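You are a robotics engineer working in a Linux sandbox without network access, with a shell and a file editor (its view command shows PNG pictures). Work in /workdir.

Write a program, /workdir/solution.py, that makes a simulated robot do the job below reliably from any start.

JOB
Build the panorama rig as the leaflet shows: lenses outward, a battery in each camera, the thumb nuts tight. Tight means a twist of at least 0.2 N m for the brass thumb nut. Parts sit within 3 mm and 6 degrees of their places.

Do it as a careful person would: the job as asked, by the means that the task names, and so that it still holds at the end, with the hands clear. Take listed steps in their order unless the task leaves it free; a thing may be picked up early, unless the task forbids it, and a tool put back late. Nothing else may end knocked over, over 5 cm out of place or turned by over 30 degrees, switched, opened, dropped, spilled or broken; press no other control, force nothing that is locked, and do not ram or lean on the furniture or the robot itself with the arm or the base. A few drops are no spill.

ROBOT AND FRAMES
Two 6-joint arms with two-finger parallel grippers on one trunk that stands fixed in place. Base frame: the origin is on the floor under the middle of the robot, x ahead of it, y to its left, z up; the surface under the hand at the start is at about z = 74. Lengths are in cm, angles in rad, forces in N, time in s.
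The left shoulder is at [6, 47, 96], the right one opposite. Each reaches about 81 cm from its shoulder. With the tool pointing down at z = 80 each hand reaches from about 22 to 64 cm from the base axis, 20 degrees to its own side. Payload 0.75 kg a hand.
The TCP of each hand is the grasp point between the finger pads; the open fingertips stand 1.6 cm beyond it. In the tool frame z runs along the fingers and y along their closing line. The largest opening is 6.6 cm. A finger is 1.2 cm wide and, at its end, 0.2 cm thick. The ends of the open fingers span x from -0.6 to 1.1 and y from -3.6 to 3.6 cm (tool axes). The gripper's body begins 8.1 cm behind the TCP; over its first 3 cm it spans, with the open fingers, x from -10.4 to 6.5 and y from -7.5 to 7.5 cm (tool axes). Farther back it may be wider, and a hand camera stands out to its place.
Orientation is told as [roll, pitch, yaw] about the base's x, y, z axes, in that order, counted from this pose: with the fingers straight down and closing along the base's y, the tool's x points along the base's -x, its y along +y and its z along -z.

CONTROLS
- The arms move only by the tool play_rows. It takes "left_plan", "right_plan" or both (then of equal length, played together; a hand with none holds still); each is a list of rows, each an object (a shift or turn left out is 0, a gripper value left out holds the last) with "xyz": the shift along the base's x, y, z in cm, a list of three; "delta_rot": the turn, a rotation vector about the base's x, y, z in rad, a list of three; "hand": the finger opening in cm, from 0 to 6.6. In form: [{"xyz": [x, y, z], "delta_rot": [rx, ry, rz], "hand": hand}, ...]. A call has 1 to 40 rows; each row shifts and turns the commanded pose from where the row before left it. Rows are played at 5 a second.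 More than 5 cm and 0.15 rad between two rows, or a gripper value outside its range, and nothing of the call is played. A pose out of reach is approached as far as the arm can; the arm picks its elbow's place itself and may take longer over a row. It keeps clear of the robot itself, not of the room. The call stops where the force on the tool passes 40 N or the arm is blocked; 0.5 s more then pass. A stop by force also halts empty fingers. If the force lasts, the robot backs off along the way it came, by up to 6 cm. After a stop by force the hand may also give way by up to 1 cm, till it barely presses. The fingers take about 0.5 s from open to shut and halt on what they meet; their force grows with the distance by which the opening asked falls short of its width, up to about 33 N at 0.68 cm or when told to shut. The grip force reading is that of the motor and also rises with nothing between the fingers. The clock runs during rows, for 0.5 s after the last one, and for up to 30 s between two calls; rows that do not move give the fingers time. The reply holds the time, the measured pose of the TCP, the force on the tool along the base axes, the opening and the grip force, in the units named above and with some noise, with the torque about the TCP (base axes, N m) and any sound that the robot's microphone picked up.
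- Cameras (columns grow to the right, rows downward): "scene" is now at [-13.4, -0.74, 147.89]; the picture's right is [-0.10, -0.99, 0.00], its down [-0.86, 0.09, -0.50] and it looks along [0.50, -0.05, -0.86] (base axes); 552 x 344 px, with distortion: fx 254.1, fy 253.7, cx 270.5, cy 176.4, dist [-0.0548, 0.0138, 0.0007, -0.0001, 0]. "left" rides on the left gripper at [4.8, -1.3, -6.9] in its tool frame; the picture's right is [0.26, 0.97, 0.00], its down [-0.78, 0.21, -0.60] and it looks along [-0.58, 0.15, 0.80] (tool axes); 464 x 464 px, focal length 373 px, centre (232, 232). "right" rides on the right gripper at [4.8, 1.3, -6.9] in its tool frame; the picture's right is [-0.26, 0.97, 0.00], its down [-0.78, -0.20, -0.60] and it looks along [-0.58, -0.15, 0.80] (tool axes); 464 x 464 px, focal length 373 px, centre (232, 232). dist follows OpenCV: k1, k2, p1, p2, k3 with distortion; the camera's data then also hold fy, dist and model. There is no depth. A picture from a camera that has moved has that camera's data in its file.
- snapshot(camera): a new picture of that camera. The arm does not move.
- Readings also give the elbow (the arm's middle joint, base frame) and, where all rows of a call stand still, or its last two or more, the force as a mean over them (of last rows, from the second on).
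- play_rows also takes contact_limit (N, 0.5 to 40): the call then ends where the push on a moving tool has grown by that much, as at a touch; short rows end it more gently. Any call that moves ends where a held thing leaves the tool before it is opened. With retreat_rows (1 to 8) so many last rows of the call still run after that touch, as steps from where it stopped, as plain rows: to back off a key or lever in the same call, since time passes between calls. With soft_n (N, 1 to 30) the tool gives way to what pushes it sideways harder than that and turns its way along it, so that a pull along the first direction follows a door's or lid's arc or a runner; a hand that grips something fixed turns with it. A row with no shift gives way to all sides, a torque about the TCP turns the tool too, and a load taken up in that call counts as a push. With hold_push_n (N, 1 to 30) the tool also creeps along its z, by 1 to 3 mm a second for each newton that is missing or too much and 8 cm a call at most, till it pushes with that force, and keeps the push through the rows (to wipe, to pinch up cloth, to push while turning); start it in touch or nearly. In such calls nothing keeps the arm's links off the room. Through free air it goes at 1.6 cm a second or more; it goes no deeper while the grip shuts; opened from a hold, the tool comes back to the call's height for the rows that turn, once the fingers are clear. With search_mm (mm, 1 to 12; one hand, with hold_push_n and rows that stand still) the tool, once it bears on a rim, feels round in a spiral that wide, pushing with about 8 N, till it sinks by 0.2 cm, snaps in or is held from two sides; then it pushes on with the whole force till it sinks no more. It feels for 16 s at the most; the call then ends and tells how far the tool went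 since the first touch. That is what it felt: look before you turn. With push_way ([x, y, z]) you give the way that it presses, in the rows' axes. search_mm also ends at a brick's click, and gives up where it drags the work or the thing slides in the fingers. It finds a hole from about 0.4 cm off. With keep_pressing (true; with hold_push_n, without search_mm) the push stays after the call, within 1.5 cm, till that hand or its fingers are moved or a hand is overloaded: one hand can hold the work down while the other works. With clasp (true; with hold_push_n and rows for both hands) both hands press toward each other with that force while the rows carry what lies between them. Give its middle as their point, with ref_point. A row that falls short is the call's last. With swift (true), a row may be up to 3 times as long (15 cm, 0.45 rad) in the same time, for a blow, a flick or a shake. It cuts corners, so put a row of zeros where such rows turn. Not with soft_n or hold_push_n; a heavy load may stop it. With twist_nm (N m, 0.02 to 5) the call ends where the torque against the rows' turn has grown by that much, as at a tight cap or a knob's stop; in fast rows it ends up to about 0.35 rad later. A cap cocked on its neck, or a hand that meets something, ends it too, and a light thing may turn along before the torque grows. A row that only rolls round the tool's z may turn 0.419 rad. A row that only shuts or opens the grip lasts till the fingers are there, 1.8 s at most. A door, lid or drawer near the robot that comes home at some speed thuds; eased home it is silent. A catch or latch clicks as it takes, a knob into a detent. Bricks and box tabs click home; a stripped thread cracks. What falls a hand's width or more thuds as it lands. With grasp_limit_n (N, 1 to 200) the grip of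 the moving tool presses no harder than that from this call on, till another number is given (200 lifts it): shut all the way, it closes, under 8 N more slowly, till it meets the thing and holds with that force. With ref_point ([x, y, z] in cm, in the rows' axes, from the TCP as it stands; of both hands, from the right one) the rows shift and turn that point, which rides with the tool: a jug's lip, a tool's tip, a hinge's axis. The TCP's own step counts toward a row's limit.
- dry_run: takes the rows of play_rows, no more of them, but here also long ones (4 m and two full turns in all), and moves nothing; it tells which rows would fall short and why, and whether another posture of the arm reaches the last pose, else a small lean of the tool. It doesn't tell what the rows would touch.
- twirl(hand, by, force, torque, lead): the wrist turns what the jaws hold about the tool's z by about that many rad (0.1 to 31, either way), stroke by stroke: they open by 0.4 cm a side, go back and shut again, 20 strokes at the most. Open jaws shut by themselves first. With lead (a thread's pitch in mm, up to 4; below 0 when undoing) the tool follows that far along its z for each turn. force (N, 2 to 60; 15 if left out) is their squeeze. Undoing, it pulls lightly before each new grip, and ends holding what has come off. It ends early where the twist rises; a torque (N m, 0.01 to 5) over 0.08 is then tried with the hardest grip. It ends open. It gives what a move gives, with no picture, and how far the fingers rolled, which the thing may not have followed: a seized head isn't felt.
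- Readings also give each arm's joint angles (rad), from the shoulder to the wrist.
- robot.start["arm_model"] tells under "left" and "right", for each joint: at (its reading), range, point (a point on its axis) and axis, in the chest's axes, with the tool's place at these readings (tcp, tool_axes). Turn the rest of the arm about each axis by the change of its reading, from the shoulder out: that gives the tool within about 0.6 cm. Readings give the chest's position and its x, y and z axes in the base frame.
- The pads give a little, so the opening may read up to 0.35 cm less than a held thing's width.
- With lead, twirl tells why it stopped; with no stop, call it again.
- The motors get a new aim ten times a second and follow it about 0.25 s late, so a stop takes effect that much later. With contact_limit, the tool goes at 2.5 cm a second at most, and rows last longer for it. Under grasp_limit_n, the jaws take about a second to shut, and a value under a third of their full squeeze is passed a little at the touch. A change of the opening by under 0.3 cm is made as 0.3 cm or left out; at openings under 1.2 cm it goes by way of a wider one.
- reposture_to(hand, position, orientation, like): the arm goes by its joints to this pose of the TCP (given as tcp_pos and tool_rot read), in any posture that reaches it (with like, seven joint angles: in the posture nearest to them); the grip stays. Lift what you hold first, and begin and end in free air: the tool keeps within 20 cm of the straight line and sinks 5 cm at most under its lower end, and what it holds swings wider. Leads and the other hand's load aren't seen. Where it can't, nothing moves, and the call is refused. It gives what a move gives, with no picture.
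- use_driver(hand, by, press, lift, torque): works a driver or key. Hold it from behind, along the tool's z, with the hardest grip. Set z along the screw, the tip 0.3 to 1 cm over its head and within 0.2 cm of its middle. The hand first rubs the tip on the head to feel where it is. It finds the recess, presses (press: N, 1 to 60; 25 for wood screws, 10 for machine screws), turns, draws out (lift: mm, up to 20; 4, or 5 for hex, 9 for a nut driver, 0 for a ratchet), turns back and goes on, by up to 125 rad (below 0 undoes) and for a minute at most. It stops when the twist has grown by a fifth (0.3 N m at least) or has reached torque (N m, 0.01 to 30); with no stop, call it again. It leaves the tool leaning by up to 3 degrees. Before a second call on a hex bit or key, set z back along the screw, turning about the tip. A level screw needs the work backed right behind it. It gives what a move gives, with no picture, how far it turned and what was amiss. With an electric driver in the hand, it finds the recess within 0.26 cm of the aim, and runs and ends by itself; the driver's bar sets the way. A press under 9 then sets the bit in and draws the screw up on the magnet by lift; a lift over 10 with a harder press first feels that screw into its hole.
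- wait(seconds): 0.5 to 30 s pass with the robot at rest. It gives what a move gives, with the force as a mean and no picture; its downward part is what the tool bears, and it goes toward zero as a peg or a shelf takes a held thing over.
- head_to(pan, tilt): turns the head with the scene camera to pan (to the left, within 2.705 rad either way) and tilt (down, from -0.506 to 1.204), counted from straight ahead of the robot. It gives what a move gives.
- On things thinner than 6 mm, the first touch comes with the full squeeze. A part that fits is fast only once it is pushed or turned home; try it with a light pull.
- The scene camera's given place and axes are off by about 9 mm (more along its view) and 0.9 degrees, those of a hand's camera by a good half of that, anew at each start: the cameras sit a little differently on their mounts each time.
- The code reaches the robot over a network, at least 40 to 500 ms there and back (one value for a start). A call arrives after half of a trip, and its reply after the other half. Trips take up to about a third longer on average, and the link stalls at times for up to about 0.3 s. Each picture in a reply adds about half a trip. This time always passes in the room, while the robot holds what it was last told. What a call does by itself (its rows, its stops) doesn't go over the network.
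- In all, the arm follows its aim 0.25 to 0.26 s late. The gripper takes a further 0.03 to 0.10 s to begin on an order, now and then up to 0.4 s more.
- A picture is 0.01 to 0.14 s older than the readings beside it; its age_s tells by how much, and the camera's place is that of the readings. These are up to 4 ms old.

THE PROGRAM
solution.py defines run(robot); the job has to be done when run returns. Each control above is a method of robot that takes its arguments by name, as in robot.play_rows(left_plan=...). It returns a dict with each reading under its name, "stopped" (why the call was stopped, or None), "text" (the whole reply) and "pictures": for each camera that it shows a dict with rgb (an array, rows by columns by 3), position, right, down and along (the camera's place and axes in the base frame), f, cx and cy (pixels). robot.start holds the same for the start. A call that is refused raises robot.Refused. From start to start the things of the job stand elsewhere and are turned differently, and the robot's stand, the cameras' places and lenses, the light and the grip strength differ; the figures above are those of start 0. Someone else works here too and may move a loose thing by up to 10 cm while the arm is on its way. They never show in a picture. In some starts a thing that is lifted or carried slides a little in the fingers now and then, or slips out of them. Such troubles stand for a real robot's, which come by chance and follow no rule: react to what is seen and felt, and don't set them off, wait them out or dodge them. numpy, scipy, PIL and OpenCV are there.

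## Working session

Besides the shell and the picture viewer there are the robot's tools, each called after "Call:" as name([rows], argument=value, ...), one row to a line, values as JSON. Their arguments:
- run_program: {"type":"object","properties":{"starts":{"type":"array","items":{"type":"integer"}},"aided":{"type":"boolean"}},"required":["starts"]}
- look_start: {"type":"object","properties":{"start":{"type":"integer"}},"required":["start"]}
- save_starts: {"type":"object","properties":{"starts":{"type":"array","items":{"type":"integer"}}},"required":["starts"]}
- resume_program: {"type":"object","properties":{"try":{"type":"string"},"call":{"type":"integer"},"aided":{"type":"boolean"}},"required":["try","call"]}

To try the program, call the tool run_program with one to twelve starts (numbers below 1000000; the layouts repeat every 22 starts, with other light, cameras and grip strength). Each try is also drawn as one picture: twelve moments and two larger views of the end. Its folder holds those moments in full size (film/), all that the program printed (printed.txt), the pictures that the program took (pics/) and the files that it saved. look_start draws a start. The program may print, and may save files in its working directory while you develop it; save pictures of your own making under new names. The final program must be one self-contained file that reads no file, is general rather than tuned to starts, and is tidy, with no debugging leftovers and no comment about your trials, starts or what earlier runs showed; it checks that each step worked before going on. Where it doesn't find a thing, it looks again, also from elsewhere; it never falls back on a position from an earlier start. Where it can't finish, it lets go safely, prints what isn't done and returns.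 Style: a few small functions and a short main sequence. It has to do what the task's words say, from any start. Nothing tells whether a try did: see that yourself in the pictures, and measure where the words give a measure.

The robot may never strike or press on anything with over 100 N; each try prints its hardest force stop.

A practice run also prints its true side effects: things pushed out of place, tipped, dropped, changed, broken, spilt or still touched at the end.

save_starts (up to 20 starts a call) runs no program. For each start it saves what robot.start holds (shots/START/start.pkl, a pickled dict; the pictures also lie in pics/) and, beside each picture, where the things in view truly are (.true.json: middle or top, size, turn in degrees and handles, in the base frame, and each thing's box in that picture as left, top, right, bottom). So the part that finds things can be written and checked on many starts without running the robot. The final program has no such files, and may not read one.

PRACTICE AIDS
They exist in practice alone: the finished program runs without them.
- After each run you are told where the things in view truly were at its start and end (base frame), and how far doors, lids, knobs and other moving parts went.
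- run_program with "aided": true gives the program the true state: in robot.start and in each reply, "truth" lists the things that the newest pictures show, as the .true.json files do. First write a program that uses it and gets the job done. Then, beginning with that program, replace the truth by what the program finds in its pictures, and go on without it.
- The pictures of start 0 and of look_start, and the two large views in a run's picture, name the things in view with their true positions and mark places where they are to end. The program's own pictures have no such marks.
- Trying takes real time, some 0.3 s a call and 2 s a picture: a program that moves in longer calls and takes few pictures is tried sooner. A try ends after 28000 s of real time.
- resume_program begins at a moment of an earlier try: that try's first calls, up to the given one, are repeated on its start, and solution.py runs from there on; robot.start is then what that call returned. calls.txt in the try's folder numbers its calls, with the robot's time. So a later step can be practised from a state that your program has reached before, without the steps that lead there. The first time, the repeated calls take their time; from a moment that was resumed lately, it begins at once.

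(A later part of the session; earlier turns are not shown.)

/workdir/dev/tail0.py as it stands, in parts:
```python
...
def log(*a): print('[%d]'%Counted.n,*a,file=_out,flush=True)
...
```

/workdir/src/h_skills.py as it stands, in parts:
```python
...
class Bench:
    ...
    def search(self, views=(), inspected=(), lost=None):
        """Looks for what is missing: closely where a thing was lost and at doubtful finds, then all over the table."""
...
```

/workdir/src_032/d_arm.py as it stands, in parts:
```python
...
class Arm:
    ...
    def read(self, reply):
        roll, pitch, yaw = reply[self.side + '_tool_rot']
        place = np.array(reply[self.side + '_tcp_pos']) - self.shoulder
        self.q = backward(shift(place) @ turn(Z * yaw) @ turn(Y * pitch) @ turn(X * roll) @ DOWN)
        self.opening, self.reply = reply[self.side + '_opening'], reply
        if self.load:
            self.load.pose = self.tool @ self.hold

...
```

Call:
run_program(starts=[0,1,2,3,4,5,6,7,8,9,10,11])

```text
start 0: the program ran to its end; ended at 2596 s after 1371 calls; force stops 0; side effects: none; picture: runs/033_start0/film.png
truly, at the start (base frame, cm): rig base middle [48.0, -7.0, 79.9], turned -90.0 degrees; rig camera middle [45.4, 22.1, 78.1], turned 17.0 degrees; teal battery middle [43.4, 10.4, 76.5], turned 116.0 degrees; rig camera middle [60.5, 22.6, 78.1], turned -173.0 degrees; teal battery middle [37.1, 28.7, 76.5], turned 150.0 degrees; rig camera middle [32.0, -15.6, 78.1], turned -147.0 degrees; teal battery middle [39.8, 19.6, 76.5], turned 48.0 degrees; rig camera middle [51.9, 28.9, 78.1], turned -124.0 degrees; teal battery middle [29.5, -1.9, 76.5], turned 156.0 degrees; rig camera middle [65.3, 13.7, 75.5], turned 113.0 degrees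; teal battery middle [58.1, 15.3, 76.5], turned 169.0 degrees; rig camera middle [29.6, 2.9, 78.1], turned -173.0 degrees; teal battery middle [36.8, 5.7, 76.5], turned 126.0 degrees; blue top plate middle [47.0, -26.6, 76.2], turned -78.0 degrees; spacer tube middle [33.5, -23.0, 79.5], turned -90.0 degrees; spacer tube middle [33.5, -28.0, 79.5], turned -90.0 degrees
truly, at the end (base frame, cm): rig base middle [46.4, -27.2, 79.9], turned 54.0 degrees; rig camera middle [52.7, -27.8, 79.1], turned 84.0 degrees; teal battery middle [42.9, -32.0, 81.5], turned -34.0 degrees; rig camera middle [42.7, -32.2, 79.1], turned -35.0 degrees; rig camera middle [43.9, -21.4, 79.1], turned -156.0 degrees; teal battery middle [52.5, -27.8, 81.5], turned -96.0 degrees; rig camera middle [50.1, -22.1, 79.1], turned 142.0 degrees; teal battery middle [50.0, -22.3, 81.5], turned -38.0 degrees; rig camera middle [48.9, -32.8, 79.1], turned 24.0 degrees; teal battery middle [40.6, -26.5, 81.5], turned -96.0 degrees; rig camera middle [40.3, -26.5, 79.1], turned -96.0 degrees; blue top plate middle [47.4, -27.8, 84.6], turned 54.0 degrees; spacer tube middle [47.2, -19.4, 79.5], turned -8.0 degrees; spacer tube middle [52.7, -31.8, 79.5], turned -126.0 degrees; spacer tube middle [39.4, -30.3, 79.5], turned 114.0 degrees; brass thumb nut middle [47.3, -19.4, 84.5], turned 158.0 degrees
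The rig is built and its nuts are tight.

start 1: the program ran to its end; ended at 2614 s after 1373 calls; force stops 0; side effects: none; picture: runs/033_start1/film.png
truly, at the start (base frame, cm): rig base middle [49.1, -6.0, 79.9], turned 8.0 degrees; rig camera middle [39.7, 26.3, 78.1], turned -8.0 degrees; teal battery middle [26.4, 20.5, 75.7], turned -100.0 degrees; rig camera middle [48.5, 35.7, 77.7], turned 120.0 degrees; teal battery middle [59.8, 24.1, 76.5], turned -166.0 degrees; rig camera middle [30.5, -8.1, 78.1], turned -40.0 degrees; teal battery middle [41.4, 9.5, 76.5], turned 3.0 degrees; rig camera middle [52.7, 26.0, 78.1], turned -98.0 degrees; teal battery middle [28.3, 25.8, 76.5], turned -26.0 degrees; rig camera middle [43.5, 16.7, 78.1], turned 152.0 degrees; teal battery middle [38.4, 32.9, 76.5], turned 133.0 degrees; rig camera middle [31.2, 2.4, 78.1], turned 144.0 degrees; teal battery middle [58.3, 16.6, 76.5], turned 116.0 degrees; blue top plate middle [56.2, -27.9, 76.2], turned -179.0 degrees; spacer tube middle [33.5, -23.0, 79.5], turned -90.0 degrees; spacer tube middle [33.5, -28.0, 79.5], turned -90.0 degrees
truly, at the end (base frame, cm): rig base middle [46.5, -28.8, 79.9], turned 175.0 degrees; rig camera middle [49.0, -34.5, 79.1], turned 25.0 degrees; teal battery middle [49.9, -24.0, 81.5], turned -36.0 degrees; rig camera middle [43.9, -23.2, 79.1], turned -156.0 degrees; teal battery middle [48.9, -34.2, 81.5], turned 25.0 degrees; rig camera middle [40.3, -28.2, 79.1], turned -96.0 degrees; rig camera middle [52.6, -29.5, 79.1], turned 85.0 degrees; teal battery middle [42.9, -33.7, 81.5], turned 144.0 degrees; rig camera middle [42.8, -33.9, 79.1], turned -35.0 degrees; teal battery middle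 [52.4, -29.5, 81.5], turned 85.0 degrees; rig camera middle [50.1, -23.7, 79.1], turned 145.0 degrees; teal battery middle [40.6, -28.3, 81.5], turned -95.0 degrees; blue top plate middle [45.4, -29.2, 84.6], turned -65.0 degrees; spacer tube middle [47.3, -21.0, 79.5], turned -8.0 degrees; spacer tube middle [52.8, -33.4, 79.5], turned -128.0 degrees; spacer tube middle [39.4, -32.1, 79.5], turned 114.0 degrees
The rig is built and its nuts are tight.

start 2: the program ran to its end; ended at 2894 s after 1509 calls; force stops 0; side effects: none; picture: runs/033_start2/film.png
truly, at the start (base frame, cm): rig base middle [53.0, -7.0, 79.9], turned -90.0 degrees; rig camera middle [46.6, 28.3, 78.1], turned -118.0 degrees; teal battery middle [68.8, 18.3, 75.6], turned -8.0 degrees; rig camera middle [60.8, 38.6, 77.3], turned 85.0 degrees; teal battery middle [35.0, -3.6, 76.5], turned -147.0 degrees; rig camera middle [50.6, 11.4, 78.1], turned 101.0 degrees; teal battery middle [35.9, 32.8, 76.5], turned -10.0 degrees; rig camera middle [57.1, 26.9, 78.1], turned -54.0 degrees; teal battery middle [31.2, 28.2, 75.7], turned 92.0 degrees; rig camera middle [59.9, 20.4, 78.1], turned 155.0 degrees; teal battery middle [44.5, 13.3, 76.5], turned -135.0 degrees; rig camera middle [65.4, 7.9, 78.1], turned -167.0 degrees; teal battery middle [56.4, 12.4, 76.5], turned -172.0 degrees; blue top plate middle [64.6, -46.3, 76.2], turned 117.0 degrees; spacer tube middle [38.5, -23.0, 79.5], turned -90.0 degrees; spacer tube middle [38.5, -28.0, 79.5], turned -90.0 degrees
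truly, at the end (base frame, cm): rig base middle [49.8, -29.5, 79.9], turned 49.0 degrees; rig camera middle [56.0, -30.7, 79.1], turned 79.0 degrees; teal battery middle [44.0, -28.4, 81.5], turned -101.0 degrees; rig camera middle [47.8, -23.6, 79.1], turned -161.0 degrees; teal battery middle [51.7, -35.1, 81.5], turned 19.0 degrees; rig camera middle [43.7, -28.3, 79.1], turned -101.0 degrees; rig camera middle [45.8, -34.2, 79.1], turned -41.0 degrees; rig camera middle [54.0, -24.8, 79.1], turned 139.0 degrees; teal battery middle [55.7, -30.6, 81.5], turned 79.0 degrees; rig camera middle [51.8, -35.4, 79.1], turned 19.0 degrees; teal battery middle [45.9, -34.0, 81.5], turned -41.0 degrees; blue top plate middle [48.8, -29.9, 84.6], turned -71.0 degrees; spacer tube middle [42.5, -31.9, 79.5], turned 109.0 degrees; spacer tube middle [55.8, -34.5, 79.5], turned -131.0 degrees; spacer tube middle [51.4, -21.7, 79.5], turned -10.0 degrees; brass thumb nut middle [42.5, -32.0, 84.5], turned -163.0 degrees
The rig is built and its nuts are tight.

start 3: the program ran to its end; ended at 3080 s after 1511 calls; force stops 0; side effects: none; picture: runs/033_start3/film.png
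truly, at the start (base frame, cm): rig base middle [54.4, -0.9, 79.9], turned -87.0 degrees; rig camera middle [52.1, 31.3, 78.1], turned 96.0 degrees; teal battery middle [64.3, 24.4, 76.5], turned 118.0 degrees; rig camera middle [64.9, 16.6, 78.1], turned 176.0 degrees; teal battery middle [44.6, 17.7, 76.5], turned 176.0 degrees; rig camera middle [44.4, 38.0, 78.1], turned 102.0 degrees; teal battery middle [35.6, 11.4, 76.5], turned -26.0 degrees; rig camera middle [57.1, 32.3, 78.1], turned -95.0 degrees; teal battery middle [68.4, 30.7, 74.5], turned 109.0 degrees; rig camera middle [37.4, 3.6, 78.1], turned 67.0 degrees; teal battery middle [43.8, 12.4, 76.5], turned 96.0 degrees; rig camera middle [58.3, 24.8, 78.1], turned -29.0 degrees; teal battery middle [55.9, 37.8, 76.5], turned -166.0 degrees; blue top plate middle [56.2, -22.5, 76.2], turned -12.0 degrees; spacer tube middle [40.9, -17.8, 79.5], turned -87.0 degrees; spacer tube middle [41.2, -22.8, 79.5], turned -87.0 degrees
truly, at the end (base frame, cm): rig base middle [51.0, -34.1, 79.9], turned -74.0 degrees; rig camera middle [45.0, -32.5, 79.1], turned -104.0 degrees; rig camera middle [57.1, -35.7, 79.1], turned 76.0 degrees; rig camera middle [49.3, -28.0, 79.1], turned -165.0 degrees; teal battery middle [46.8, -38.3, 81.5], turned 135.0 degrees; rig camera middle [52.7, -40.0, 79.1], turned 16.0 degrees; teal battery middle [56.9, -35.5, 81.5], turned 76.0 degrees; rig camera middle [55.4, -29.5, 79.1], turned 136.0 degrees; teal battery middle [52.7, -39.8, 81.5], turned 16.0 degrees; rig camera middle [46.6, -38.5, 79.1], turned -45.0 degrees; blue top plate middle [49.9, -34.3, 84.6], turned -75.0 degrees; spacer tube middle [52.9, -26.4, 79.5], turned -17.0 degrees; spacer tube middle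 [43.5, -36.1, 79.5], turned 6.0 degrees; brass thumb nut middle [43.5, -36.2, 84.5], turned 13.0 degrees; brass thumb nut middle [56.6, -39.5, 84.5], turned -155.0 degrees; brass thumb nut middle [52.9, -26.5, 84.5], turned 147.0 degrees
The rig is built and its nuts are tight.

start 4: the program ran to its end; ended at 2949 s after 1254 calls; force stops 0; side effects: none; picture: runs/033_start4/film.png
truly, at the start (base frame, cm): rig base middle [52.9, -9.4, 79.9], turned -92.0 degrees; rig camera middle [49.2, 25.5, 78.1], turned -103.0 degrees; teal battery middle [42.1, 33.2, 74.5], turned 18.0 degrees; rig camera middle [66.1, 23.7, 78.1], turned -23.0 degrees; teal battery middle [63.9, 14.3, 76.5], turned -85.0 degrees; rig camera middle [38.4, -6.4, 78.1], turned -5.0 degrees; teal battery middle [55.0, 3.0, 76.5], turned 51.0 degrees; rig camera middle [56.5, 23.4, 78.1], turned -171.0 degrees; teal battery middle [54.1, 29.2, 76.5], turned 17.0 degrees; rig camera middle [56.6, 10.8, 78.1], turned -47.0 degrees; teal battery middle [36.8, -0.7, 76.5], turned -63.0 degrees; rig camera middle [62.8, 35.3, 76.3], turned 163.0 degrees; teal battery middle [30.5, -16.4, 76.1], turned 172.0 degrees; blue top plate middle [58.9, -32.7, 76.2], turned -6.0 degrees; spacer tube middle [37.9, -24.9, 79.5], turned -92.0 degrees; spacer tube middle [37.7, -29.9, 79.5], turned -92.0 degrees
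truly, at the end (base frame, cm): rig base middle [50.5, -29.6, 79.9], turned 52.0 degrees; rig camera middle [44.2, -28.7, 79.1], turned -98.0 degrees; teal battery middle [48.3, -24.0, 81.5], turned 21.0 degrees; rig camera middle [56.7, -30.5, 79.1], turned 82.0 degrees; teal battery middle [40.1, -32.0, 76.1], turned 104.0 degrees; rig camera middle [46.6, -34.6, 79.1], turned -38.0 degrees; teal battery middle [44.6, -28.7, 81.5], turned 82.0 degrees; rig camera middle [48.2, -23.8, 79.1], turned -159.0 degrees; teal battery middle [54.2, -24.9, 81.5], turned -38.0 degrees; rig camera middle [52.7, -35.4, 79.1], turned 22.0 degrees; teal battery middle [50.3, -29.2, 76.3], turned -70.0 degrees; rig camera middle [54.4, -24.7, 79.1], turned 142.0 degrees; teal battery middle [52.7, -35.2, 81.5], turned -158.0 degrees; blue top plate middle [48.4, -61.0, 75.4], turned -7.0 degrees; spacer tube middle [37.8, -24.9, 79.5], turned -92.0 degrees; spacer tube middle [37.7, -29.9, 79.5], turned -88.0 degrees
Setback: no way was found to take a battery
Setback: no way was found to take a battery
Setback: no way was found to take a battery
Not done: 2 battery(s) to fit, 3 tube(s) to fit, 1 plate(s) to fit, 3 nut(s) to fit, 3 nut(s) to tighten

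start 5: the program ran to its end; ended at 2901 s after 1327 calls; force stops 0; side effects: none; picture: runs/033_start5/film.png
truly, at the start (base frame, cm): rig base middle [52.0, -6.9, 79.9], turned -90.0 degrees; rig camera middle [45.4, 27.5, 78.1], turned -178.0 degrees; teal battery middle [39.0, 30.0, 76.5], turned -89.0 degrees; rig camera middle [56.9, 35.6, 77.7], turned 86.0 degrees; teal battery middle [49.3, 9.5, 76.5], turned -94.0 degrees; rig camera middle [33.9, 34.6, 77.8], turned -83.0 degrees; teal battery middle [50.3, 32.1, 76.5], turned 155.0 degrees; rig camera middle [56.7, 26.1, 78.1], turned -98.0 degrees; teal battery middle [55.3, 4.5, 76.5], turned -21.0 degrees; rig camera middle [63.5, 29.7, 78.1], turned -160.0 degrees; teal battery middle [47.2, 18.4, 76.5], turned 39.0 degrees; rig camera middle [55.8, 10.5, 78.1], turned 175.0 degrees; teal battery middle [36.3, -4.3, 76.5], turned 67.0 degrees; blue top plate middle [52.4, -29.8, 76.2], turned -70.0 degrees; spacer tube middle [37.5, -22.9, 79.5], turned -90.0 degrees; spacer tube middle [37.5, -27.9, 79.5], turned -90.0 degrees
truly, at the end (base frame, cm): rig base middle [46.6, -28.6, 79.9], turned 51.0 degrees; rig camera middle [42.7, -33.4, 79.1], turned -39.0 degrees; rig camera middle [52.8, -29.6, 79.1], turned 81.0 degrees; teal battery middle [52.4, -29.5, 81.5], turned 81.0 degrees; rig camera middle [40.4, -27.6, 79.1], turned -98.0 degrees; teal battery middle [42.9, -33.2, 81.5], turned 141.0 degrees; rig camera middle [44.4, -22.7, 79.1], turned -159.0 degrees; teal battery middle [44.5, -22.9, 81.5], turned 21.0 degrees; rig camera middle [50.6, -23.7, 79.1], turned 141.0 degrees; rig camera middle [48.8, -34.4, 79.1], turned 21.0 degrees; teal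 battery middle [48.7, -34.0, 81.5], turned 21.0 degrees; blue top plate middle [47.5, -29.2, 84.6], turned 51.0 degrees; spacer tube middle [47.8, -20.9, 79.5], turned -27.0 degrees; spacer tube middle [52.6, -33.5, 79.5], turned -130.0 degrees; spacer tube middle [39.4, -31.3, 79.5], turned 111.0 degrees; brass thumb nut middle [39.3, -31.4, 84.5], turned -13.0 degrees
The rig is built and its nuts are tight.

start 6: the program ran to its end; ended at 2281 s after 874 calls; force stops 0; side effects: none; picture: runs/033_start6/film.png
truly, at the start (base frame, cm): rig base middle [55.9, -1.1, 79.9], turned -15.0 degrees; rig camera middle [45.0, 32.1, 78.1], turned 61.0 degrees; teal battery middle [31.2, 30.3, 75.7], turned 82.0 degrees; rig camera middle [51.0, 44.0, 77.3], turned -147.0 degrees; teal battery middle [39.0, 37.9, 76.5], turned -126.0 degrees; rig camera middle [46.7, 18.6, 78.1], turned 123.0 degrees; teal battery middle [35.8, 0.4, 76.5], turned 12.0 degrees; rig camera middle [55.3, 25.8, 78.1], turned -170.0 degrees; teal battery middle [32.8, 13.7, 76.5], turned 82.0 degrees; rig camera middle [38.4, 6.8, 78.1], turned -168.0 degrees; teal battery middle [38.3, -6.1, 76.5], turned -118.0 degrees; rig camera middle [65.0, 20.2, 78.1], turned 68.0 degrees; teal battery middle [59.1, 20.3, 76.5], turned -34.0 degrees; blue top plate middle [53.5, -24.9, 76.2], turned -70.0 degrees; spacer tube middle [38.5, -18.0, 79.5], turned -90.0 degrees; spacer tube middle [38.5, -23.0, 79.5], turned -90.0 degrees
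truly, at the end (base frame, cm): rig base middle [51.2, -29.6, 79.9], turned 51.0 degrees; rig camera middle [47.3, -34.6, 79.1], turned -39.0 degrees; teal battery middle [31.2, 30.3, 75.7], turned 82.0 degrees; rig camera middle [55.0, -24.7, 79.1], turned 141.0 degrees; teal battery middle [51.4, -29.6, 76.3], turned 13.0 degrees; rig camera middle [45.0, -28.6, 79.1], turned -99.0 degrees; teal battery middle [57.1, -30.6, 81.5], turned -99.0 degrees; rig camera middle [48.9, -23.8, 79.1], turned -158.0 degrees; teal battery middle [32.8, 13.7, 76.5], turned 82.0 degrees; rig camera middle [57.4, -30.6, 79.1], turned 81.0 degrees; teal battery middle [53.2, -35.1, 81.5], turned -158.0 degrees; rig camera middle [53.4, -35.4, 79.1], turned 21.0 degrees; teal battery middle [59.1, 20.3, 76.5], turned -34.0 degrees; blue top plate middle [53.7, -53.7, 75.4], turned -70.0 degrees; spacer tube middle [38.5, -18.0, 79.5], turned -90.0 degrees; spacer tube middle [38.5, -23.0, 79.5], turned -90.0 degrees
Setback: no way was found to take a battery
Setback: no way was found to take a battery
Setback: no way was found to take a battery
Not done: 4 battery(s) to fit, 3 tube(s) to fit, 1 plate(s) to fit, 3 nut(s) to fit, 3 nut(s) to tighten

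start 7: the program ran to its end; ended at 1985 s after 904 calls; force stops 0; side effects: none; picture: runs/033_start7/film.png
truly, at the start (base frame, cm): rig base middle [53.0, -12.0, 79.9], turned -90.0 degrees; rig camera middle [46.2, 19.4, 78.1], turned -170.0 degrees; teal battery middle [44.0, 1.8, 76.5], turned -82.0 degrees; rig camera middle [54.2, 8.9, 78.1], turned 171.0 degrees; teal battery middle [38.5, -9.6, 76.5], turned 138.0 degrees; rig camera middle [67.8, 24.4, 77.7], turned -176.0 degrees; teal battery middle [33.5, -3.5, 76.5], turned -2.0 degrees; rig camera middle [57.7, 24.3, 78.1], turned -27.0 degrees; teal battery middle [59.0, 30.0, 75.7], turned -151.0 degrees; rig camera middle [44.0, 25.4, 78.1], turned 54.0 degrees; teal battery middle [50.8, 29.6, 75.7], turned -169.0 degrees; rig camera middle [62.0, 5.3, 78.1], turned 104.0 degrees; teal battery middle [32.6, 11.7, 76.5], turned -69.0 degrees; blue top plate middle [53.5, -34.9, 76.2], turned -70.0 degrees; spacer tube middle [38.5, -28.0, 79.5], turned -90.0 degrees; spacer tube middle [38.5, -33.0, 79.5], turned -90.0 degrees
truly, at the end (base frame, cm): rig base middle [51.1, -34.2, 79.9], turned 46.0 degrees; rig camera middle [49.5, -28.2, 79.1], turned -165.0 degrees; teal battery middle [45.4, -32.7, 81.5], turned 77.0 degrees; rig camera middle [45.1, -32.7, 79.1], turned -104.0 degrees; teal battery middle [55.3, -30.1, 81.5], turned 136.0 degrees; rig camera middle [55.5, -29.8, 79.1], turned 135.0 degrees; teal battery middle [52.6, -40.0, 81.5], turned -164.0 degrees; rig camera middle [46.8, -38.7, 79.1], turned -44.0 degrees; teal battery middle [49.5, -28.5, 81.5], turned -165.0 degrees; rig camera middle [57.2, -35.8, 79.1], turned 77.0 degrees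; teal battery middle [56.9, -35.8, 81.5], turned -103.0 degrees; rig camera middle [52.8, -40.3, 79.1], turned 16.0 degrees; teal battery middle [47.0, -38.5, 81.5], turned 136.0 degrees; blue top plate middle [51.0, -62.8, 75.4], turned -69.0 degrees; spacer tube middle [56.8, -39.6, 79.5], turned -136.0 degrees; spacer tube middle [42.5, -39.4, 75.4], turned 30.0 degrees
Setback: no way was found to take a tube
Setback: no way was found to take a tube
Setback: no way was found to take a tube
Not done: 1 tube(s) to fit, 1 plate(s) to fit, 3 nut(s) to fit, 3 nut(s) to tighten

start 8: the program ran to its end; ended at 2540 s after 970 calls; force stops 0; side effects: none; picture: runs/033_start8/film.png
truly, at the start (base frame, cm): rig base middle [53.0, -2.0, 79.9], turned -90.0 degrees; rig camera middle [44.1, 35.6, 78.1], turned 179.0 degrees; teal battery middle [44.6, 22.7, 76.5], turned -44.0 degrees; rig camera middle [57.4, 12.8, 78.1], turned -123.0 degrees; teal battery middle [65.3, 13.6, 76.5], turned -27.0 degrees; rig camera middle [33.6, 35.5, 78.1], turned -95.0 degrees; teal battery middle [66.2, 32.6, 75.7], turned -95.0 degrees; rig camera middle [51.7, 31.4, 78.1], turned -82.0 degrees; teal battery middle [32.6, -2.2, 76.5], turned -58.0 degrees; rig camera middle [62.5, 21.7, 78.1], turned -74.0 degrees; teal battery middle [30.7, 28.8, 75.7], turned 81.0 degrees; rig camera middle [60.5, 37.0, 78.1], turned -164.0 degrees; teal battery middle [37.1, -4.9, 76.5], turned 42.0 degrees; blue top plate middle [53.5, -24.9, 76.2], turned -70.0 degrees; spacer tube middle [38.5, -18.0, 79.5], turned -90.0 degrees; spacer tube middle [38.5, -23.0, 79.5], turned -90.0 degrees
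truly, at the end (base frame, cm): rig base middle [50.7, -33.8, 79.9], turned 46.0 degrees; rig camera middle [44.6, -32.3, 79.1], turned -104.0 degrees; teal battery middle [44.9, -32.3, 81.5], turned 76.0 degrees; rig camera middle [52.4, -39.8, 79.1], turned 17.0 degrees; teal battery middle [46.7, -38.1, 81.5], turned 135.0 degrees; rig camera middle [55.0, -29.3, 79.1], turned 136.0 degrees; teal battery middle [56.5, -35.2, 81.5], turned -104.0 degrees; rig camera middle [46.5, -38.4, 79.1], turned -44.0 degrees; teal battery middle [52.4, -39.5, 81.5], turned -164.0 degrees; rig camera middle [48.9, -27.8, 79.1], turned -164.0 degrees; teal battery middle [54.8, -29.4, 81.5], turned -44.0 degrees; rig camera middle [56.8, -35.3, 79.1], turned 76.0 degrees; teal battery middle [49.0, -28.0, 81.5], turned 16.0 degrees; blue top plate middle [56.4, -16.1, 76.2], turned -70.0 degrees; spacer tube middle [56.4, -39.2, 79.5], turned -136.0 degrees; spacer tube middle [55.1, -50.0, 74.6], turned -144.0 degrees
Setback: no way was found to take a tube
Setback: no way was found to take a tube
Setback: no way was found to take a tube
Not done: 1 tube(s) to fit, 1 plate(s) to fit, 3 nut(s) to fit, 3 nut(s) to tighten

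start 9: the program ran to its end; ended at 2623 s after 1303 calls; force stops 0; side effects: none; picture: runs/033_start9/film.png
truly, at the start (base frame, cm): rig base middle [53.5, -11.6, 79.9], turned -89.0 degrees; rig camera middle [51.0, 18.0, 78.1], turned 57.0 degrees; teal battery middle [37.3, 23.1, 76.5], turned 151.0 degrees; rig camera middle [54.5, 30.3, 77.8], turned 101.0 degrees; teal battery middle [49.3, 7.3, 76.5], turned 140.0 degrees; rig camera middle [68.9, 12.7, 75.5], turned -86.0 degrees; teal battery middle [43.5, 26.5, 76.5], turned -70.0 degrees; rig camera middle [57.5, 21.5, 78.1], turned -97.0 degrees; teal battery middle [42.7, 10.9, 76.5], turned -176.0 degrees; rig camera middle [62.7, 28.5, 78.1], turned -89.0 degrees; teal battery middle [31.0, 19.6, 76.1], turned -178.0 degrees; rig camera middle [59.1, 9.1, 78.1], turned 95.0 degrees; teal battery middle [68.9, 19.6, 74.5], turned -123.0 degrees; blue top plate middle [54.4, -34.4, 76.2], turned -69.0 degrees; spacer tube middle [39.3, -27.9, 79.5], turned -89.0 degrees; spacer tube middle [39.4, -32.9, 79.5], turned -89.0 degrees
truly, at the end (base frame, cm): rig base middle [47.4, -32.4, 79.9], turned 47.0 degrees; rig camera middle [43.1, -36.9, 79.1], turned -43.0 degrees; teal battery middle [53.3, -33.7, 81.5], turned 77.0 degrees; rig camera middle [45.6, -26.3, 79.1], turned -163.0 degrees; rig camera middle [49.2, -38.3, 79.1], turned 17.0 degrees; teal battery middle [49.2, -38.0, 81.5], turned -164.0 degrees; rig camera middle [53.5, -33.8, 79.1], turned 77.0 degrees; rig camera middle [41.3, -30.9, 79.1], turned -104.0 degrees; rig camera middle [51.6, -27.7, 79.1], turned 137.0 degrees; teal battery middle [43.3, -36.7, 81.5], turned 136.0 degrees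; blue top plate middle [48.2, -33.1, 84.6], turned 47.0 degrees; spacer tube middle [49.2, -24.8, 79.5], turned -14.0 degrees; spacer tube middle [39.8, -34.6, 79.5], turned 150.0 degrees; brass thumb nut middle [53.0, -37.7, 84.5], turned 23.0 degrees; brass thumb nut middle [39.9, -34.6, 84.5], turned 31.0 degrees; brass thumb nut middle [49.1, -24.8, 84.5], turned 150.0 degrees
The rig is built and its nuts are tight.

start 10: the program ran to its end; ended at 2484 s after 1293 calls; force stops 0; side effects: none; picture: runs/033_start10/film.png
truly, at the start (base frame, cm): rig base middle [47.3, -1.8, 79.9], turned -90.0 degrees; rig camera middle [41.6, 30.0, 78.1], turned -126.0 degrees; teal battery middle [27.4, 34.3, 76.5], turned -94.0 degrees; rig camera middle [26.9, 7.5, 78.1], turned -93.0 degrees; teal battery middle [33.9, 38.0, 76.5], turned -134.0 degrees; rig camera middle [67.6, 34.1, 77.3], turned 116.0 degrees; teal battery middle [38.7, 17.9, 76.5], turned 40.0 degrees; rig camera middle [52.2, 31.2, 78.1], turned -98.0 degrees; teal battery middle [57.7, 27.6, 76.5], turned 44.0 degrees; rig camera middle [54.1, 37.5, 78.1], turned -10.0 degrees; teal battery middle [43.9, 20.3, 76.5], turned -57.0 degrees; rig camera middle [46.9, 13.5, 78.1], turned 171.0 degrees; teal battery middle [42.1, 37.9, 76.5], turned -42.0 degrees; blue top plate middle [47.6, -24.7, 76.2], turned -70.0 degrees; spacer tube middle [32.7, -17.7, 79.5], turned -90.0 degrees; spacer tube middle [32.7, -22.7, 79.5], turned -90.0 degrees
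truly, at the end (base frame, cm): rig base middle [46.0, -25.2, 79.9], turned 58.0 degrees; rig camera middle [49.3, -19.9, 79.1], turned 148.0 degrees; rig camera middle [39.7, -25.0, 79.1], turned -92.0 degrees; rig camera middle [49.0, -30.7, 79.1], turned 28.0 degrees; teal battery middle [40.1, -25.0, 81.5], turned 88.0 degrees; rig camera middle [52.3, -25.4, 79.1], turned 88.0 degrees; rig camera middle [43.1, -19.7, 79.1], turned -152.0 degrees; rig camera middle [42.7, -30.6, 79.1], turned -32.0 degrees; blue top plate middle [46.9, -25.8, 84.6], turned 58.0 degrees; spacer tube middle [46.3, -17.3, 79.5], turned -4.0 degrees; spacer tube middle [52.6, -29.4, 79.5], turned -124.0 degrees; spacer tube middle [39.1, -28.9, 79.5], turned 118.0 degrees; brass thumb nut middle [39.1, -28.9, 84.5], turned -14.0 degrees; brass thumb nut middle [46.3, -17.4, 84.5], turned 150.0 degrees; brass thumb nut middle [52.6, -29.4, 84.5], turned -178.0 degrees; peg holder middle [32.3, -23.1, 76.3], turned -92.0 degrees
The rig is built and its nuts are tight.

start 11: the program ran to its end; ended at 3679 s after 1513 calls; force stops 3, the hardest at 40 N; side effects: none; picture: runs/033_start11/film.png
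truly, at the start (base frame, cm): rig base middle [52.9, -0.2, 79.9], turned -90.0 degrees; rig camera middle [46.6, 33.8, 78.1], turned 44.0 degrees; teal battery middle [34.4, 9.7, 76.5], turned 51.0 degrees; rig camera middle [63.9, 14.9, 78.1], turned 93.0 degrees; teal battery middle [33.5, 18.1, 76.5], turned 83.0 degrees; rig camera middle [51.9, 43.7, 75.5], turned -136.0 degrees; teal battery middle [68.2, 25.4, 74.5], turned -105.0 degrees; rig camera middle [57.5, 32.9, 78.1], turned -98.0 degrees; teal battery middle [37.4, 35.1, 76.5], turned -56.0 degrees; rig camera middle [47.4, 18.3, 78.1], turned 111.0 degrees; teal battery middle [34.2, 27.4, 76.5], turned 43.0 degrees; rig camera middle [35.4, 2.3, 78.1], turned 19.0 degrees; teal battery middle [64.6, 23.6, 76.5], turned 22.0 degrees; blue top plate middle [54.8, -21.7, 76.2], turned 21.0 degrees; spacer tube middle [38.5, -16.2, 79.5], turned -90.0 degrees; spacer tube middle [38.5, -21.2, 79.5], turned -90.0 degrees
truly, at the end (base frame, cm): rig base middle [52.3, -31.9, 79.9], turned 48.0 degrees; rig camera middle [54.2, -38.0, 79.1], turned 18.0 degrees; teal battery middle [54.1, -37.6, 81.5], turned -162.0 degrees; rig camera middle [56.5, -27.3, 79.1], turned 137.0 degrees; rig camera middle [50.4, -26.0, 79.1], turned -162.0 degrees; teal battery middle [46.6, -30.7, 81.5], turned 78.0 degrees; rig camera middle [58.4, -33.3, 79.1], turned 78.0 degrees; teal battery middle [56.3, -27.4, 81.5], turned -43.0 degrees; rig camera middle [48.1, -36.6, 79.1], turned -43.0 degrees; teal battery middle [48.2, -36.4, 81.5], turned 137.0 degrees; rig camera middle [46.2, -30.6, 79.1], turned -102.0 degrees; teal battery middle [58.1, -33.2, 81.5], turned -101.0 degrees; blue top plate middle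 [52.6, -30.8, 84.6], turned 168.0 degrees; spacer tube middle [53.9, -24.2, 79.5], turned -13.0 degrees; spacer tube middle [45.0, -34.3, 79.5], turned 108.0 degrees; brass thumb nut middle [44.9, -34.3, 85.1], turned 139.0 degrees
Setback: a nut was not found
Setback: a nut was not found
Setback: a nut was not found
Not done: 1 nut(s) to fit, 3 nut(s) to tighten
```

```bash
cd /workdir; for s in 0 1 2 3 4 5 6 7 8 9 10 11; do echo "== $s"; grep -E -A0 "DROPTEST|NOT SEATED|MISSED|LOST|GAVE UP|STOP|SETBACK|UNSEATED|ADOPTED|ADRIFT|UNREACH|REFUSED|BLOCKED|park" runs/033_start$s/log.txt | grep -v "it sank and" | cut -c1-62 | head -24 | paste -sd'|' | sed 's/  */ /g' | cut -c1-1100; done
```

```text
== 0
[85] park plate [ 48.7 -26.69 74.72] right -> [ 48.75 -57.75|--|[124] DROPTEST camera [ 0.55 -0.92 0.1 ]|[127] LOST camera [ 43.89 -27.25 87.39]|--|[184] DROPTEST camera [-1.93 1.25 2.28]|[187] LOST camera [ 43.35 -29.6 88.85]|--|--|[313] DROPTEST camera [0.43 0.92 1.36]|[316] LOST camera [ 52.86 -20.67 88.34]|--|[337] park camera [ 50.86 -24.51 77.81] right -> [ 31.75 -12.|--|[350] LOST camera [ 31.75 -12.54 76.77]|--|[471] park camera [66.04 13.37 75.76] left -> [ 31.75 -12.5 |--|[493] LOST camera [48.97 27.96 76.71]
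== 1
[89] park plate [ 56.08 -28.85 74.79] right -> [ 51. -57.5 |--|[147] DROPTEST camera [0.05 1.8 0.36]|[150] LOST camera [ 44.82 -30.4 87.17]|--|[241] DROPTEST camera [ 1.79 -0.75 1.06]|[244] LOST camera [ 52.28 -33.72 88.03]|--|[296] STOP left stopped in row 7 (left hand): the held thing l|[297] LOST camera [47.41 35.71 81.22]|--|[336] DROPTEST camera [ 1.31 -0.36 1.37]|[339] LOST camera [ 55.48 -28.56 88.02]|--|[386] park camera [ 69.77 -30.82 75.32] right -> [ 31. -12.|--|[729] STOP right stopped in row 6 (right hand): the held thing|[730] LOST plate [ 52.88 -50.28 81.44]|--
== 2
[244] STOP right stopped in row 10 (right hand): the held thin|[245] LOST camera [35.8 2.11 84.12]|--|[294] GAVE UP camera|--|[301] LOST camera [ 35.78 -12.55 78.11]|--|[333] DROPTEST camera [-1.63 0.4 1.82]|[336] LOST camera [ 53.14 -23.81 89.38]|--|[346] park camera [ 56.94 -21.17 77.5 ] right -> [ 35.75 -12.|--|[363] LOST camera [ 35.69 -12.64 77.46]|--|[440] DROPTEST camera [-1.25 -1.78 0.69]|[443] LOST camera [ 46.56 -25.96 86.18]|--|[453] park camera [ 49.35 -25.77 78.44] right -> [ 35.75 -12.|--|[473] LOST camera [ 34.97 -12.31 77.47]|--|[520] park camera [65.6 7.59 78.09] left -> [ 35.75 -12.75 |--|[744] park battery [68.92 18.23 75.59] left -> [ 35.25 -13.25 
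== 3
[100] park plate [ 56.31 -21.25 74.75] right -> [ 48.5 -51.5|--|[118] park nut [ 51.95 -35.94 75.71] right -> [ 37.75 -12.25 |--|[156] MISSED camera [-0.74 -0.08 0. ] [-3.1, -2.5, -2.7]|--|[274] DROPTEST camera [-1.66 -1.05 2. ]|[277] LOST camera [ 47.69 -38.3 88.59]|--|[396] DROPTEST camera [ 0.33 -1.62 1.08]|[399] LOST camera [ 59.66 -35.27 87.67]|--|--|[763] NOT SEATED|[763] LOST tube [ 59.75 -37.81 79.49]|--|[773] ADOPTED tube [ 59.75 -37.83 79.49]|--|[776] LOST tube [ 41.09 -22.58 79.48]|--|[866] DROPTEST nut [-0.08 -1.36 1.84]|[869] LOST nut [ 59.79 -39.35 94.77]|--|[891] STOP right stopped in row 9 (right hand): the arm was bl
== 4
[89] park plate [ 58.69 -31.33 74.75] right -> [ 48.25 -59.5 |--|[196] STOP right stopped in row 5 (right hand): the held thing|[197] LOST camera [ 38.98 -14.31 82.89]|--|[338] LOST camera [34.98 -9.22 81.04]|--|[416] DROPTEST battery [1.77 0.05 2.44]|[419] LOST battery [ 54.17 -34.98 93.23]|--|[576] DROPTEST battery [-1.68 0.43 0.94]|[579] LOST battery [ 42.34 -28.16 92.19]|--|[729] park nut [ 30.58 -22.53 75.2 ] right -> [ 34.25 -13.25 |--|[746] LOST nut [ 34.28 -13.22 76.13]|--|[823] park nut [ 46.95 -44.02 75.7 ] right -> [ 54.25 -47.75 |--|[840] park nut [ 42.2 -46.41 75.71] right -> [ 42.25 -11.75 |--|[856] park nut [ 34.86 -13.09 75.68] right -> [ 44. -47.25 |--|[874] park nut [ 43.92 -47.32 75.73] right -> [ 34.25 -13.25 
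== 5
[89] park plate [ 53.1 -29.79 74.79] right -> [ 52.25 -57.75|--|[306] STOP left stopped in row 4 (left hand): the held thing l|[307] LOST camera [54.2 7.69 85.67]|--|[319] park camera [50.68 13.95 76.66] left -> [52.75 42.25 75.|--|[412] LOST battery [49.26 9.18 76.5 ]|--|[448] DROPTEST battery [1.22 1.23 1.29]|[451] LOST battery [ 54.34 -22.18 92.24]|--|[587] DROPTEST battery [-0.86 -1.78 0.96]|[590] LOST battery [ 54.32 -30.19 91.39]|--|[823] STOP right stopped in row 5 (right hand): the held thing|[824] LOST nut [ 48.9 -39.45 85.53]
== 6
[89] park plate [ 54.17 -24.12 74.75] right -> [ 54.25 -52.75|--|[105] park nut [ 54.18 -38.19 75.74] right -> [ 34.75 -11. |--|[441] DROPTEST battery [ 0.15 -0.63 0.92]|[444] LOST battery [ 47.17 -34.67 91.86]|--|[455] park nut [ 62.09 -38.49 75.7 ] right -> [ 45. -11. |--|[470] park nut [ 47.43 -43.78 74.94] right -> [ 42. -49. |--|[487] park nut [ 44.78 -11.02 75.75] right -> [ 38.5 -12.25 |--|[507] park nut [ 41.89 -48.94 74.95] right -> [ 45.75 -10.75 |--|[525] park nut [ 45.76 -10.82 75.72] right -> [ 42.75 -46.5 |--|[543] park nut [ 38.38 -12.2 75.73] right -> [ 45.75 -10.75 |--|[558] park nut [ 42.89 -46.44 74.93] right -> [ 38.5 -12.25 |--|[576] park nut [ 45.63 -11.02 75.75] right -> [ 42.75 -46.5 |--|[594] SETBACK no way was found to take a battery
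== 7
[102] park plate [ 54.6 -34.62 74.81] right -> [ 51.75 -62.5|--|[125] STOP right stopped in row 7 (right hand): the held thing|[126] LOST base [ 52.97 -11.93 78.11]|--|[337] LOST camera [61.99 5.09 78.12]|--|[572] DROPTEST tube [0.5 1.59 1.94]|[575] LOST tube [ 44.15 -35.01 97.55]|--|[618] park nut [ 49.53 -49.1 75.75] right -> [ 39.75 -18.75 |--|[633] park nut [ 39.79 -18.73 75.73] right -> [ 35.25 -12.5 |--|[648] park nut [ 35.33 -12.35 75.73] right -> [ 39.75 -18.75 |--|[663] park nut [ 39.73 -18.75 75.71] right -> [ 35.25 -12.5 |--|[677] SETBACK no way was found to take a tube|--|[721] park nut [ 35.2 -12.62 75.69] right -> [ 40. -19. |--|[727] STOP right stopped in row 6 (right hand): the held thing|[728] LOST nut [ 35.23 -12.63 78.58]
== 8
[97] park plate [ 55.38 -24.55 74.77] right -> [ 49.25 -53.25|--|[112] park nut [ 55.76 -41.48 75.71] right -> [ 36. -11.25 |--|[127] park nut [ 49.37 -37.05 75.75] right -> [ 47.25 -15.5 |--|[336] DROPTEST camera [-0.69 1.95 0.8 ]|[339] LOST camera [ 49.46 -26.17 88.44]|--|[390] park camera [ 47.4 -22.36 76.65] right -> [ 43. -11.|--|[425] ADRIFT right [ 0.54 3.93 -6.5 0.23 3.67 -1.11]|--|[677] DROPTEST tube [1.15 1.48 0.98]|[680] LOST tube [ 58.35 -37.78 96.89]|--|[707] park plate [ 49.32 -53.32 74.14] right -> [ 58.25 -15.7|--|[722] park nut [ 39.35 -45.58 74.89] right -> [ 49.25 -55. |--|[736] park nut [ 49.14 -54.95 74.96] right -> [ 42.5 -50.75 |--|[754] park nut [ 42.54 -50.85 74.94] right -> [ 49.25 -55. |--
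== 9
[101] park plate [ 55.06 -34.72 74.76] right -> [ 50.75 -62.7|--|[307] park camera [69.02 11.92 75.23] left -> [53. 24.5 76.|--|[686] DROPTEST plate [ 1.48 -0.85 1.51]|[689] LOST plate [ 53.19 -33.44 93.91]
== 10
[105] park plate [ 48.66 -25.19 74.72] right -> [ 49.5 -53. |--|[120] park nut [ 27.58 -26.38 75.66] right -> [29.5 -9.75 75|--|[347] DROPTEST camera [ 1.82 -1.17 2.07]|[350] LOST camera [ 52.2 -31.44 89.42]|--|[686] DROPTEST plate [-1.4 0.05 0.34]|[689] LOST plate [ 46.06 -25.26 92.8 ]
== 11
[89] park plate [ 54.45 -21.07 74.78] right -> [ 47.25 -51. |--|[105] park nut [ 48.52 -35.54 75.71] right -> [ 46.5 -14.25 |--|[179] LOST camera [ 46.62 -36.77 84.41]|--|[341] park camera [ 46.49 -46.33 75.91] right -> [35.75 -7.5 |--|[366] STOP right stopped in row 32 (right hand): the held thin|[367] LOST camera [42.45 -6.5 79.11]|--|[384] ADRIFT left [ 0.81 1.45 0.93 6.88 -1.09 -6.08]|--|[766] DROPTEST nut [-1.89 -1.41 2.32]|[769] LOST nut [ 43.15 -36.17 95.76]|--|[804] ADRIFT right [-0.71 4.66 -6.16 -0.06 2.26 -0.44]|--|[894] DROPTEST nut [-1.72 -1.48 2.37]|[897] LOST nut [ 55.96 -39.14 95.72]|--|[913] ADRIFT right [-12.29 2.67 2.53 -0.62 -0.07 -1.51]|[919] STOP right stopped in row 9 (right hand): the force on t|[922] STOP right stopped in row 11 (right hand): the force on 
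```

```bash
cd /workdir; python3 - <<'E'
import glob,re,collections
C=collections.Counter(); n=0
for f in sorted(glob.glob('runs/0[23]*/log.txt')):
    L=open(f).read().splitlines(); n+=1
    for i,l in enumerate(L):
        m=re.search(r'LOST (\w+) \[ *([-\d.]+) +([-\d.]+) +([-\d.]+)',l)
        if m and 'DROPTEST' not in L[i-1] and ('held thing left' in L[i-1] or ('shut' in L[i-1])): C[m[1]]+=1
print(n,C)
E
for s in 7 8 4 6 11; do echo "== $s"; grep -A14 "DROPTEST \(tube\|battery\|nut\)" runs/033_start$s/log.txt | grep -v "seated\|^--" | cut -c1-130 | head -24; done; ls runs/033_start{7,8,4,6}/s{5,6,7,4}??.pkl | tr '\n' ' ' | sed 's/runs.033_start//g'
```

```text
59 Counter({'camera': 20, 'nut': 5, 'base': 3, 'plate': 1})
== 7
[572] DROPTEST tube [0.5  1.59 1.94]
[575] LOST tube [ 44.15 -35.01  97.55]
[575] search {'tube': 1} [array([ 44.15, -35.01,  97.55])]
[585] rig base 0.72 739 [-0.   -0.01  0.09] [0.01 0.   0.07]
[585]     tube [ 43.6  -35.8   80.65] 0.36 271 5
[585]     tube [ 42.94 -35.87  78.6 ] 0.33 254 1
[585]     tube [ 36.68 -31.85  74.65] 0.84 49 90
[585] === STATE 585 1322.9
[585] route tube [2.7 2.7 inf]
[585] leg tube [ 38.6  -38.    79.49] right -> [ 43.69 -36.41  80.93] 0
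[587]   refit tube 0.81 59 [-0.33 -0.18 -0.02] [ 0.14 -0.03 -0.01]
[590]   shut tube right [-0.01 -0.05  0.08] 1.21 (1.4, 1.4, 0.0) lean 0
== 8
[677] DROPTEST tube [1.15 1.48 0.98]
[680] LOST tube [ 58.35 -37.78  96.89]
[680] search {'tube': 1} [array([ 58.35, -37.78,  96.89])]
[690] rig base 0.65 388 [-0.04  0.01 -0.07] [0.14 0.11 0.11]
[690]     tube [ 56.66 -39.58  81.64] 0.38 306 1
[690]     tube [ 55.94 -50.05  74.77] 0.8 251 90
[690] === STATE 690 1802.1
[690] route tube [2.7 inf]
[690] leg tube [ 39.38 -18.    79.51] right -> [ 57.19 -39.26  81.09] 0
[693]   refit tube 0.64 59 [-0.17 -0.22  0.01] [-0.32  0.18 -0.02]
[696]   shut tube right [ 0.03  0.09 -0.06] 1.29 (1.4, 1.4, 0.0) lean 0
[700]   hold tube 0.77 62 [ 0.06 -0.   -0.16] [ 0.68 -0.07 -0.  ] 1.28
[700]   refit base 0.58 94 [0.25 0.01 0.12] [-0.    0.   -0.23]
== 4
[416] DROPTEST battery [1.77 0.05 2.44]
[419] LOST battery [ 54.17 -34.98  93.23]
[419] search {'battery': 1} [array([ 54.17, -34.98,  93.23])]
[429] rig base 0.75 710 [-0.01  0.01 -0.06] [-0.01  0.06 -0.02]
[429] search {'battery': 1} []
[462] rig base 0.75 945 [ 0.   -0.   -0.06] [-0.01  0.07  0.02]
[576] DROPTEST battery [-1.68  0.43  0.94]
[579] LOST battery [ 42.34 -28.16  92.19]
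[579] search {'battery': 2} [array([ 42.34, -28.16,  92.19])]
[589] rig base 0.75 739 [-0.    0.02 -0.09] [0.04 0.   0.01]
[589]     battery [ 39.67 -31.85  76.08] 0.87 349 68
[589] search {'battery': 1} []
[623] rig base 0.77 1014 [-0.   -0.   -0.09] [ 0.03  0.02 -0.01]
== 6
[441] DROPTEST battery [ 0.15 -0.63  0.92]
[444] LOST battery [ 47.17 -34.67  91.86]
[444] search {'battery': 1} [array([ 47.17, -34.67,  91.86])]
[455] rig base 0.71 731 [ 0.01  0.01 -0.04] [0.09 0.04 0.05]
[455]     battery [ 51.24 -29.9   75.38] 0.71 151 163
[455] === STATE 455 1172.4
[455] route battery [inf]
[455] route battery [inf]
[455] route nut [2.74]
[455] park nut [ 62.09 -38.49  75.7 ] right -> [ 45.   -11.    75.82] (2.6, 2.6, 0.26)
[457]   refit nut 0.79 46 [ 0.02 -0.03 -0.11] [-0.08 -0.01  0.08]
== 11
[766] DROPTEST nut [-1.89 -1.41  2.32]
[769] LOST nut [ 43.15 -36.17  95.76]
[769] search {'nut': 1} [array([ 43.15, -36.17,  95.76])]
[779] rig plate 0.79 944 [0.02 0.02 0.1 ] [-0.12 -0.    0.08]
[779] search {'nut': 1} []
[804] ADRIFT right [-0.71  4.66 -6.16 -0.06  2.26 -0.44]
[815] rig plate 0.72 2432 [-0.    0.02  0.07] [-0.22 -0.03  0.07]
[815] search {'nut': 1} []
[848] rig plate 0.72 2433 [-0.    0.03  0.07] [-0.23 -0.02  0.01]
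[894] DROPTEST nut [-1.72 -1.48  2.37]
[897] LOST nut [ 55.96 -39.14  95.72]
[897] search {'nut': 2} [array([ 55.96, -39.14,  95.72])]
[907] rig plate 0.77 1417 [0.04 0.05 0.11] [-0.35  0.1   0.53]
[907]     nut [ 53.87 -61.25  75.93] 0.32 75 41
[907] search {'nut': 2} [array([ 53.87, -61.25,  75.93])]
[913] ADRIFT right [-12.29   2.67   2.53  -0.62  -0.07  -1.51]
[919] STOP right stopped in row 9 (right hand): the force on the tool passed its limit at 40 N (the readings are from after the st
[922] STOP right stopped in row 11 (right hand): the force on the tool passed its limit at 40 N (the readings are from after the s
[922] rig plate 0.77 1420 [0.01 0.05 0.11] [-0.35  0.1  -0.01]
[922]     nut [ 61.96 -58.96  75.05] 0.74 198 0
4/s408.pkl 4/s495.pkl 4/s513.pkl 4/s531.pkl 4/s549.pkl 4/s567.pkl 4/s656.pkl 4/s669.pkl 4/s690.pkl 4/s708.pkl 4/s729.pkl 6/s415.pkl 6/s430.pkl 6/s455.pkl 6/s470.pkl 6/s487.pkl 6/s507.pkl 6/s525.pkl 6/s543.pkl 6/s558.pkl 6/s576.pkl 6/s594.pkl 6/s653.pkl 6/s668.pkl 6/s682.pkl 6/s696.pkl 6/s712.pkl 7/s405.pkl 7/s421.pkl 7/s443.pkl 7/s460.pkl 7/s481.pkl 7/s499.pkl 7/s518.pkl 7/s533.pkl 7/s551.pkl 7/s562.pkl 7/s585.pkl 7/s602.pkl 7/s618.pkl 7/s633.pkl 7/s648.pkl 7/s663.pkl 7/s677.pkl 7/s721.pkl 7/s740.pkl 7/s754.pkl 7/s769.pkl 7/s785.pkl 7/s799.pkl 8/s406.pkl 8/s422.pkl 8/s444.pkl 8/s454.pkl 8/s471.pkl 8/s487.pkl 8/s506.pkl 8/s527.pkl 8/s530.pkl 8/s543.pkl 8/s564.pkl 8/s578.pkl 8/s595.pkl 8/s598.pkl 8/s614.pkl 8/s642.pkl 8/s652.pkl 8/s670.pkl 8/s690.pkl 8/s707.pkl 8/s722.pkl 8/s736.pkl 8/s754.pkl 8/s768.pkl 8/s784.pkl 
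```

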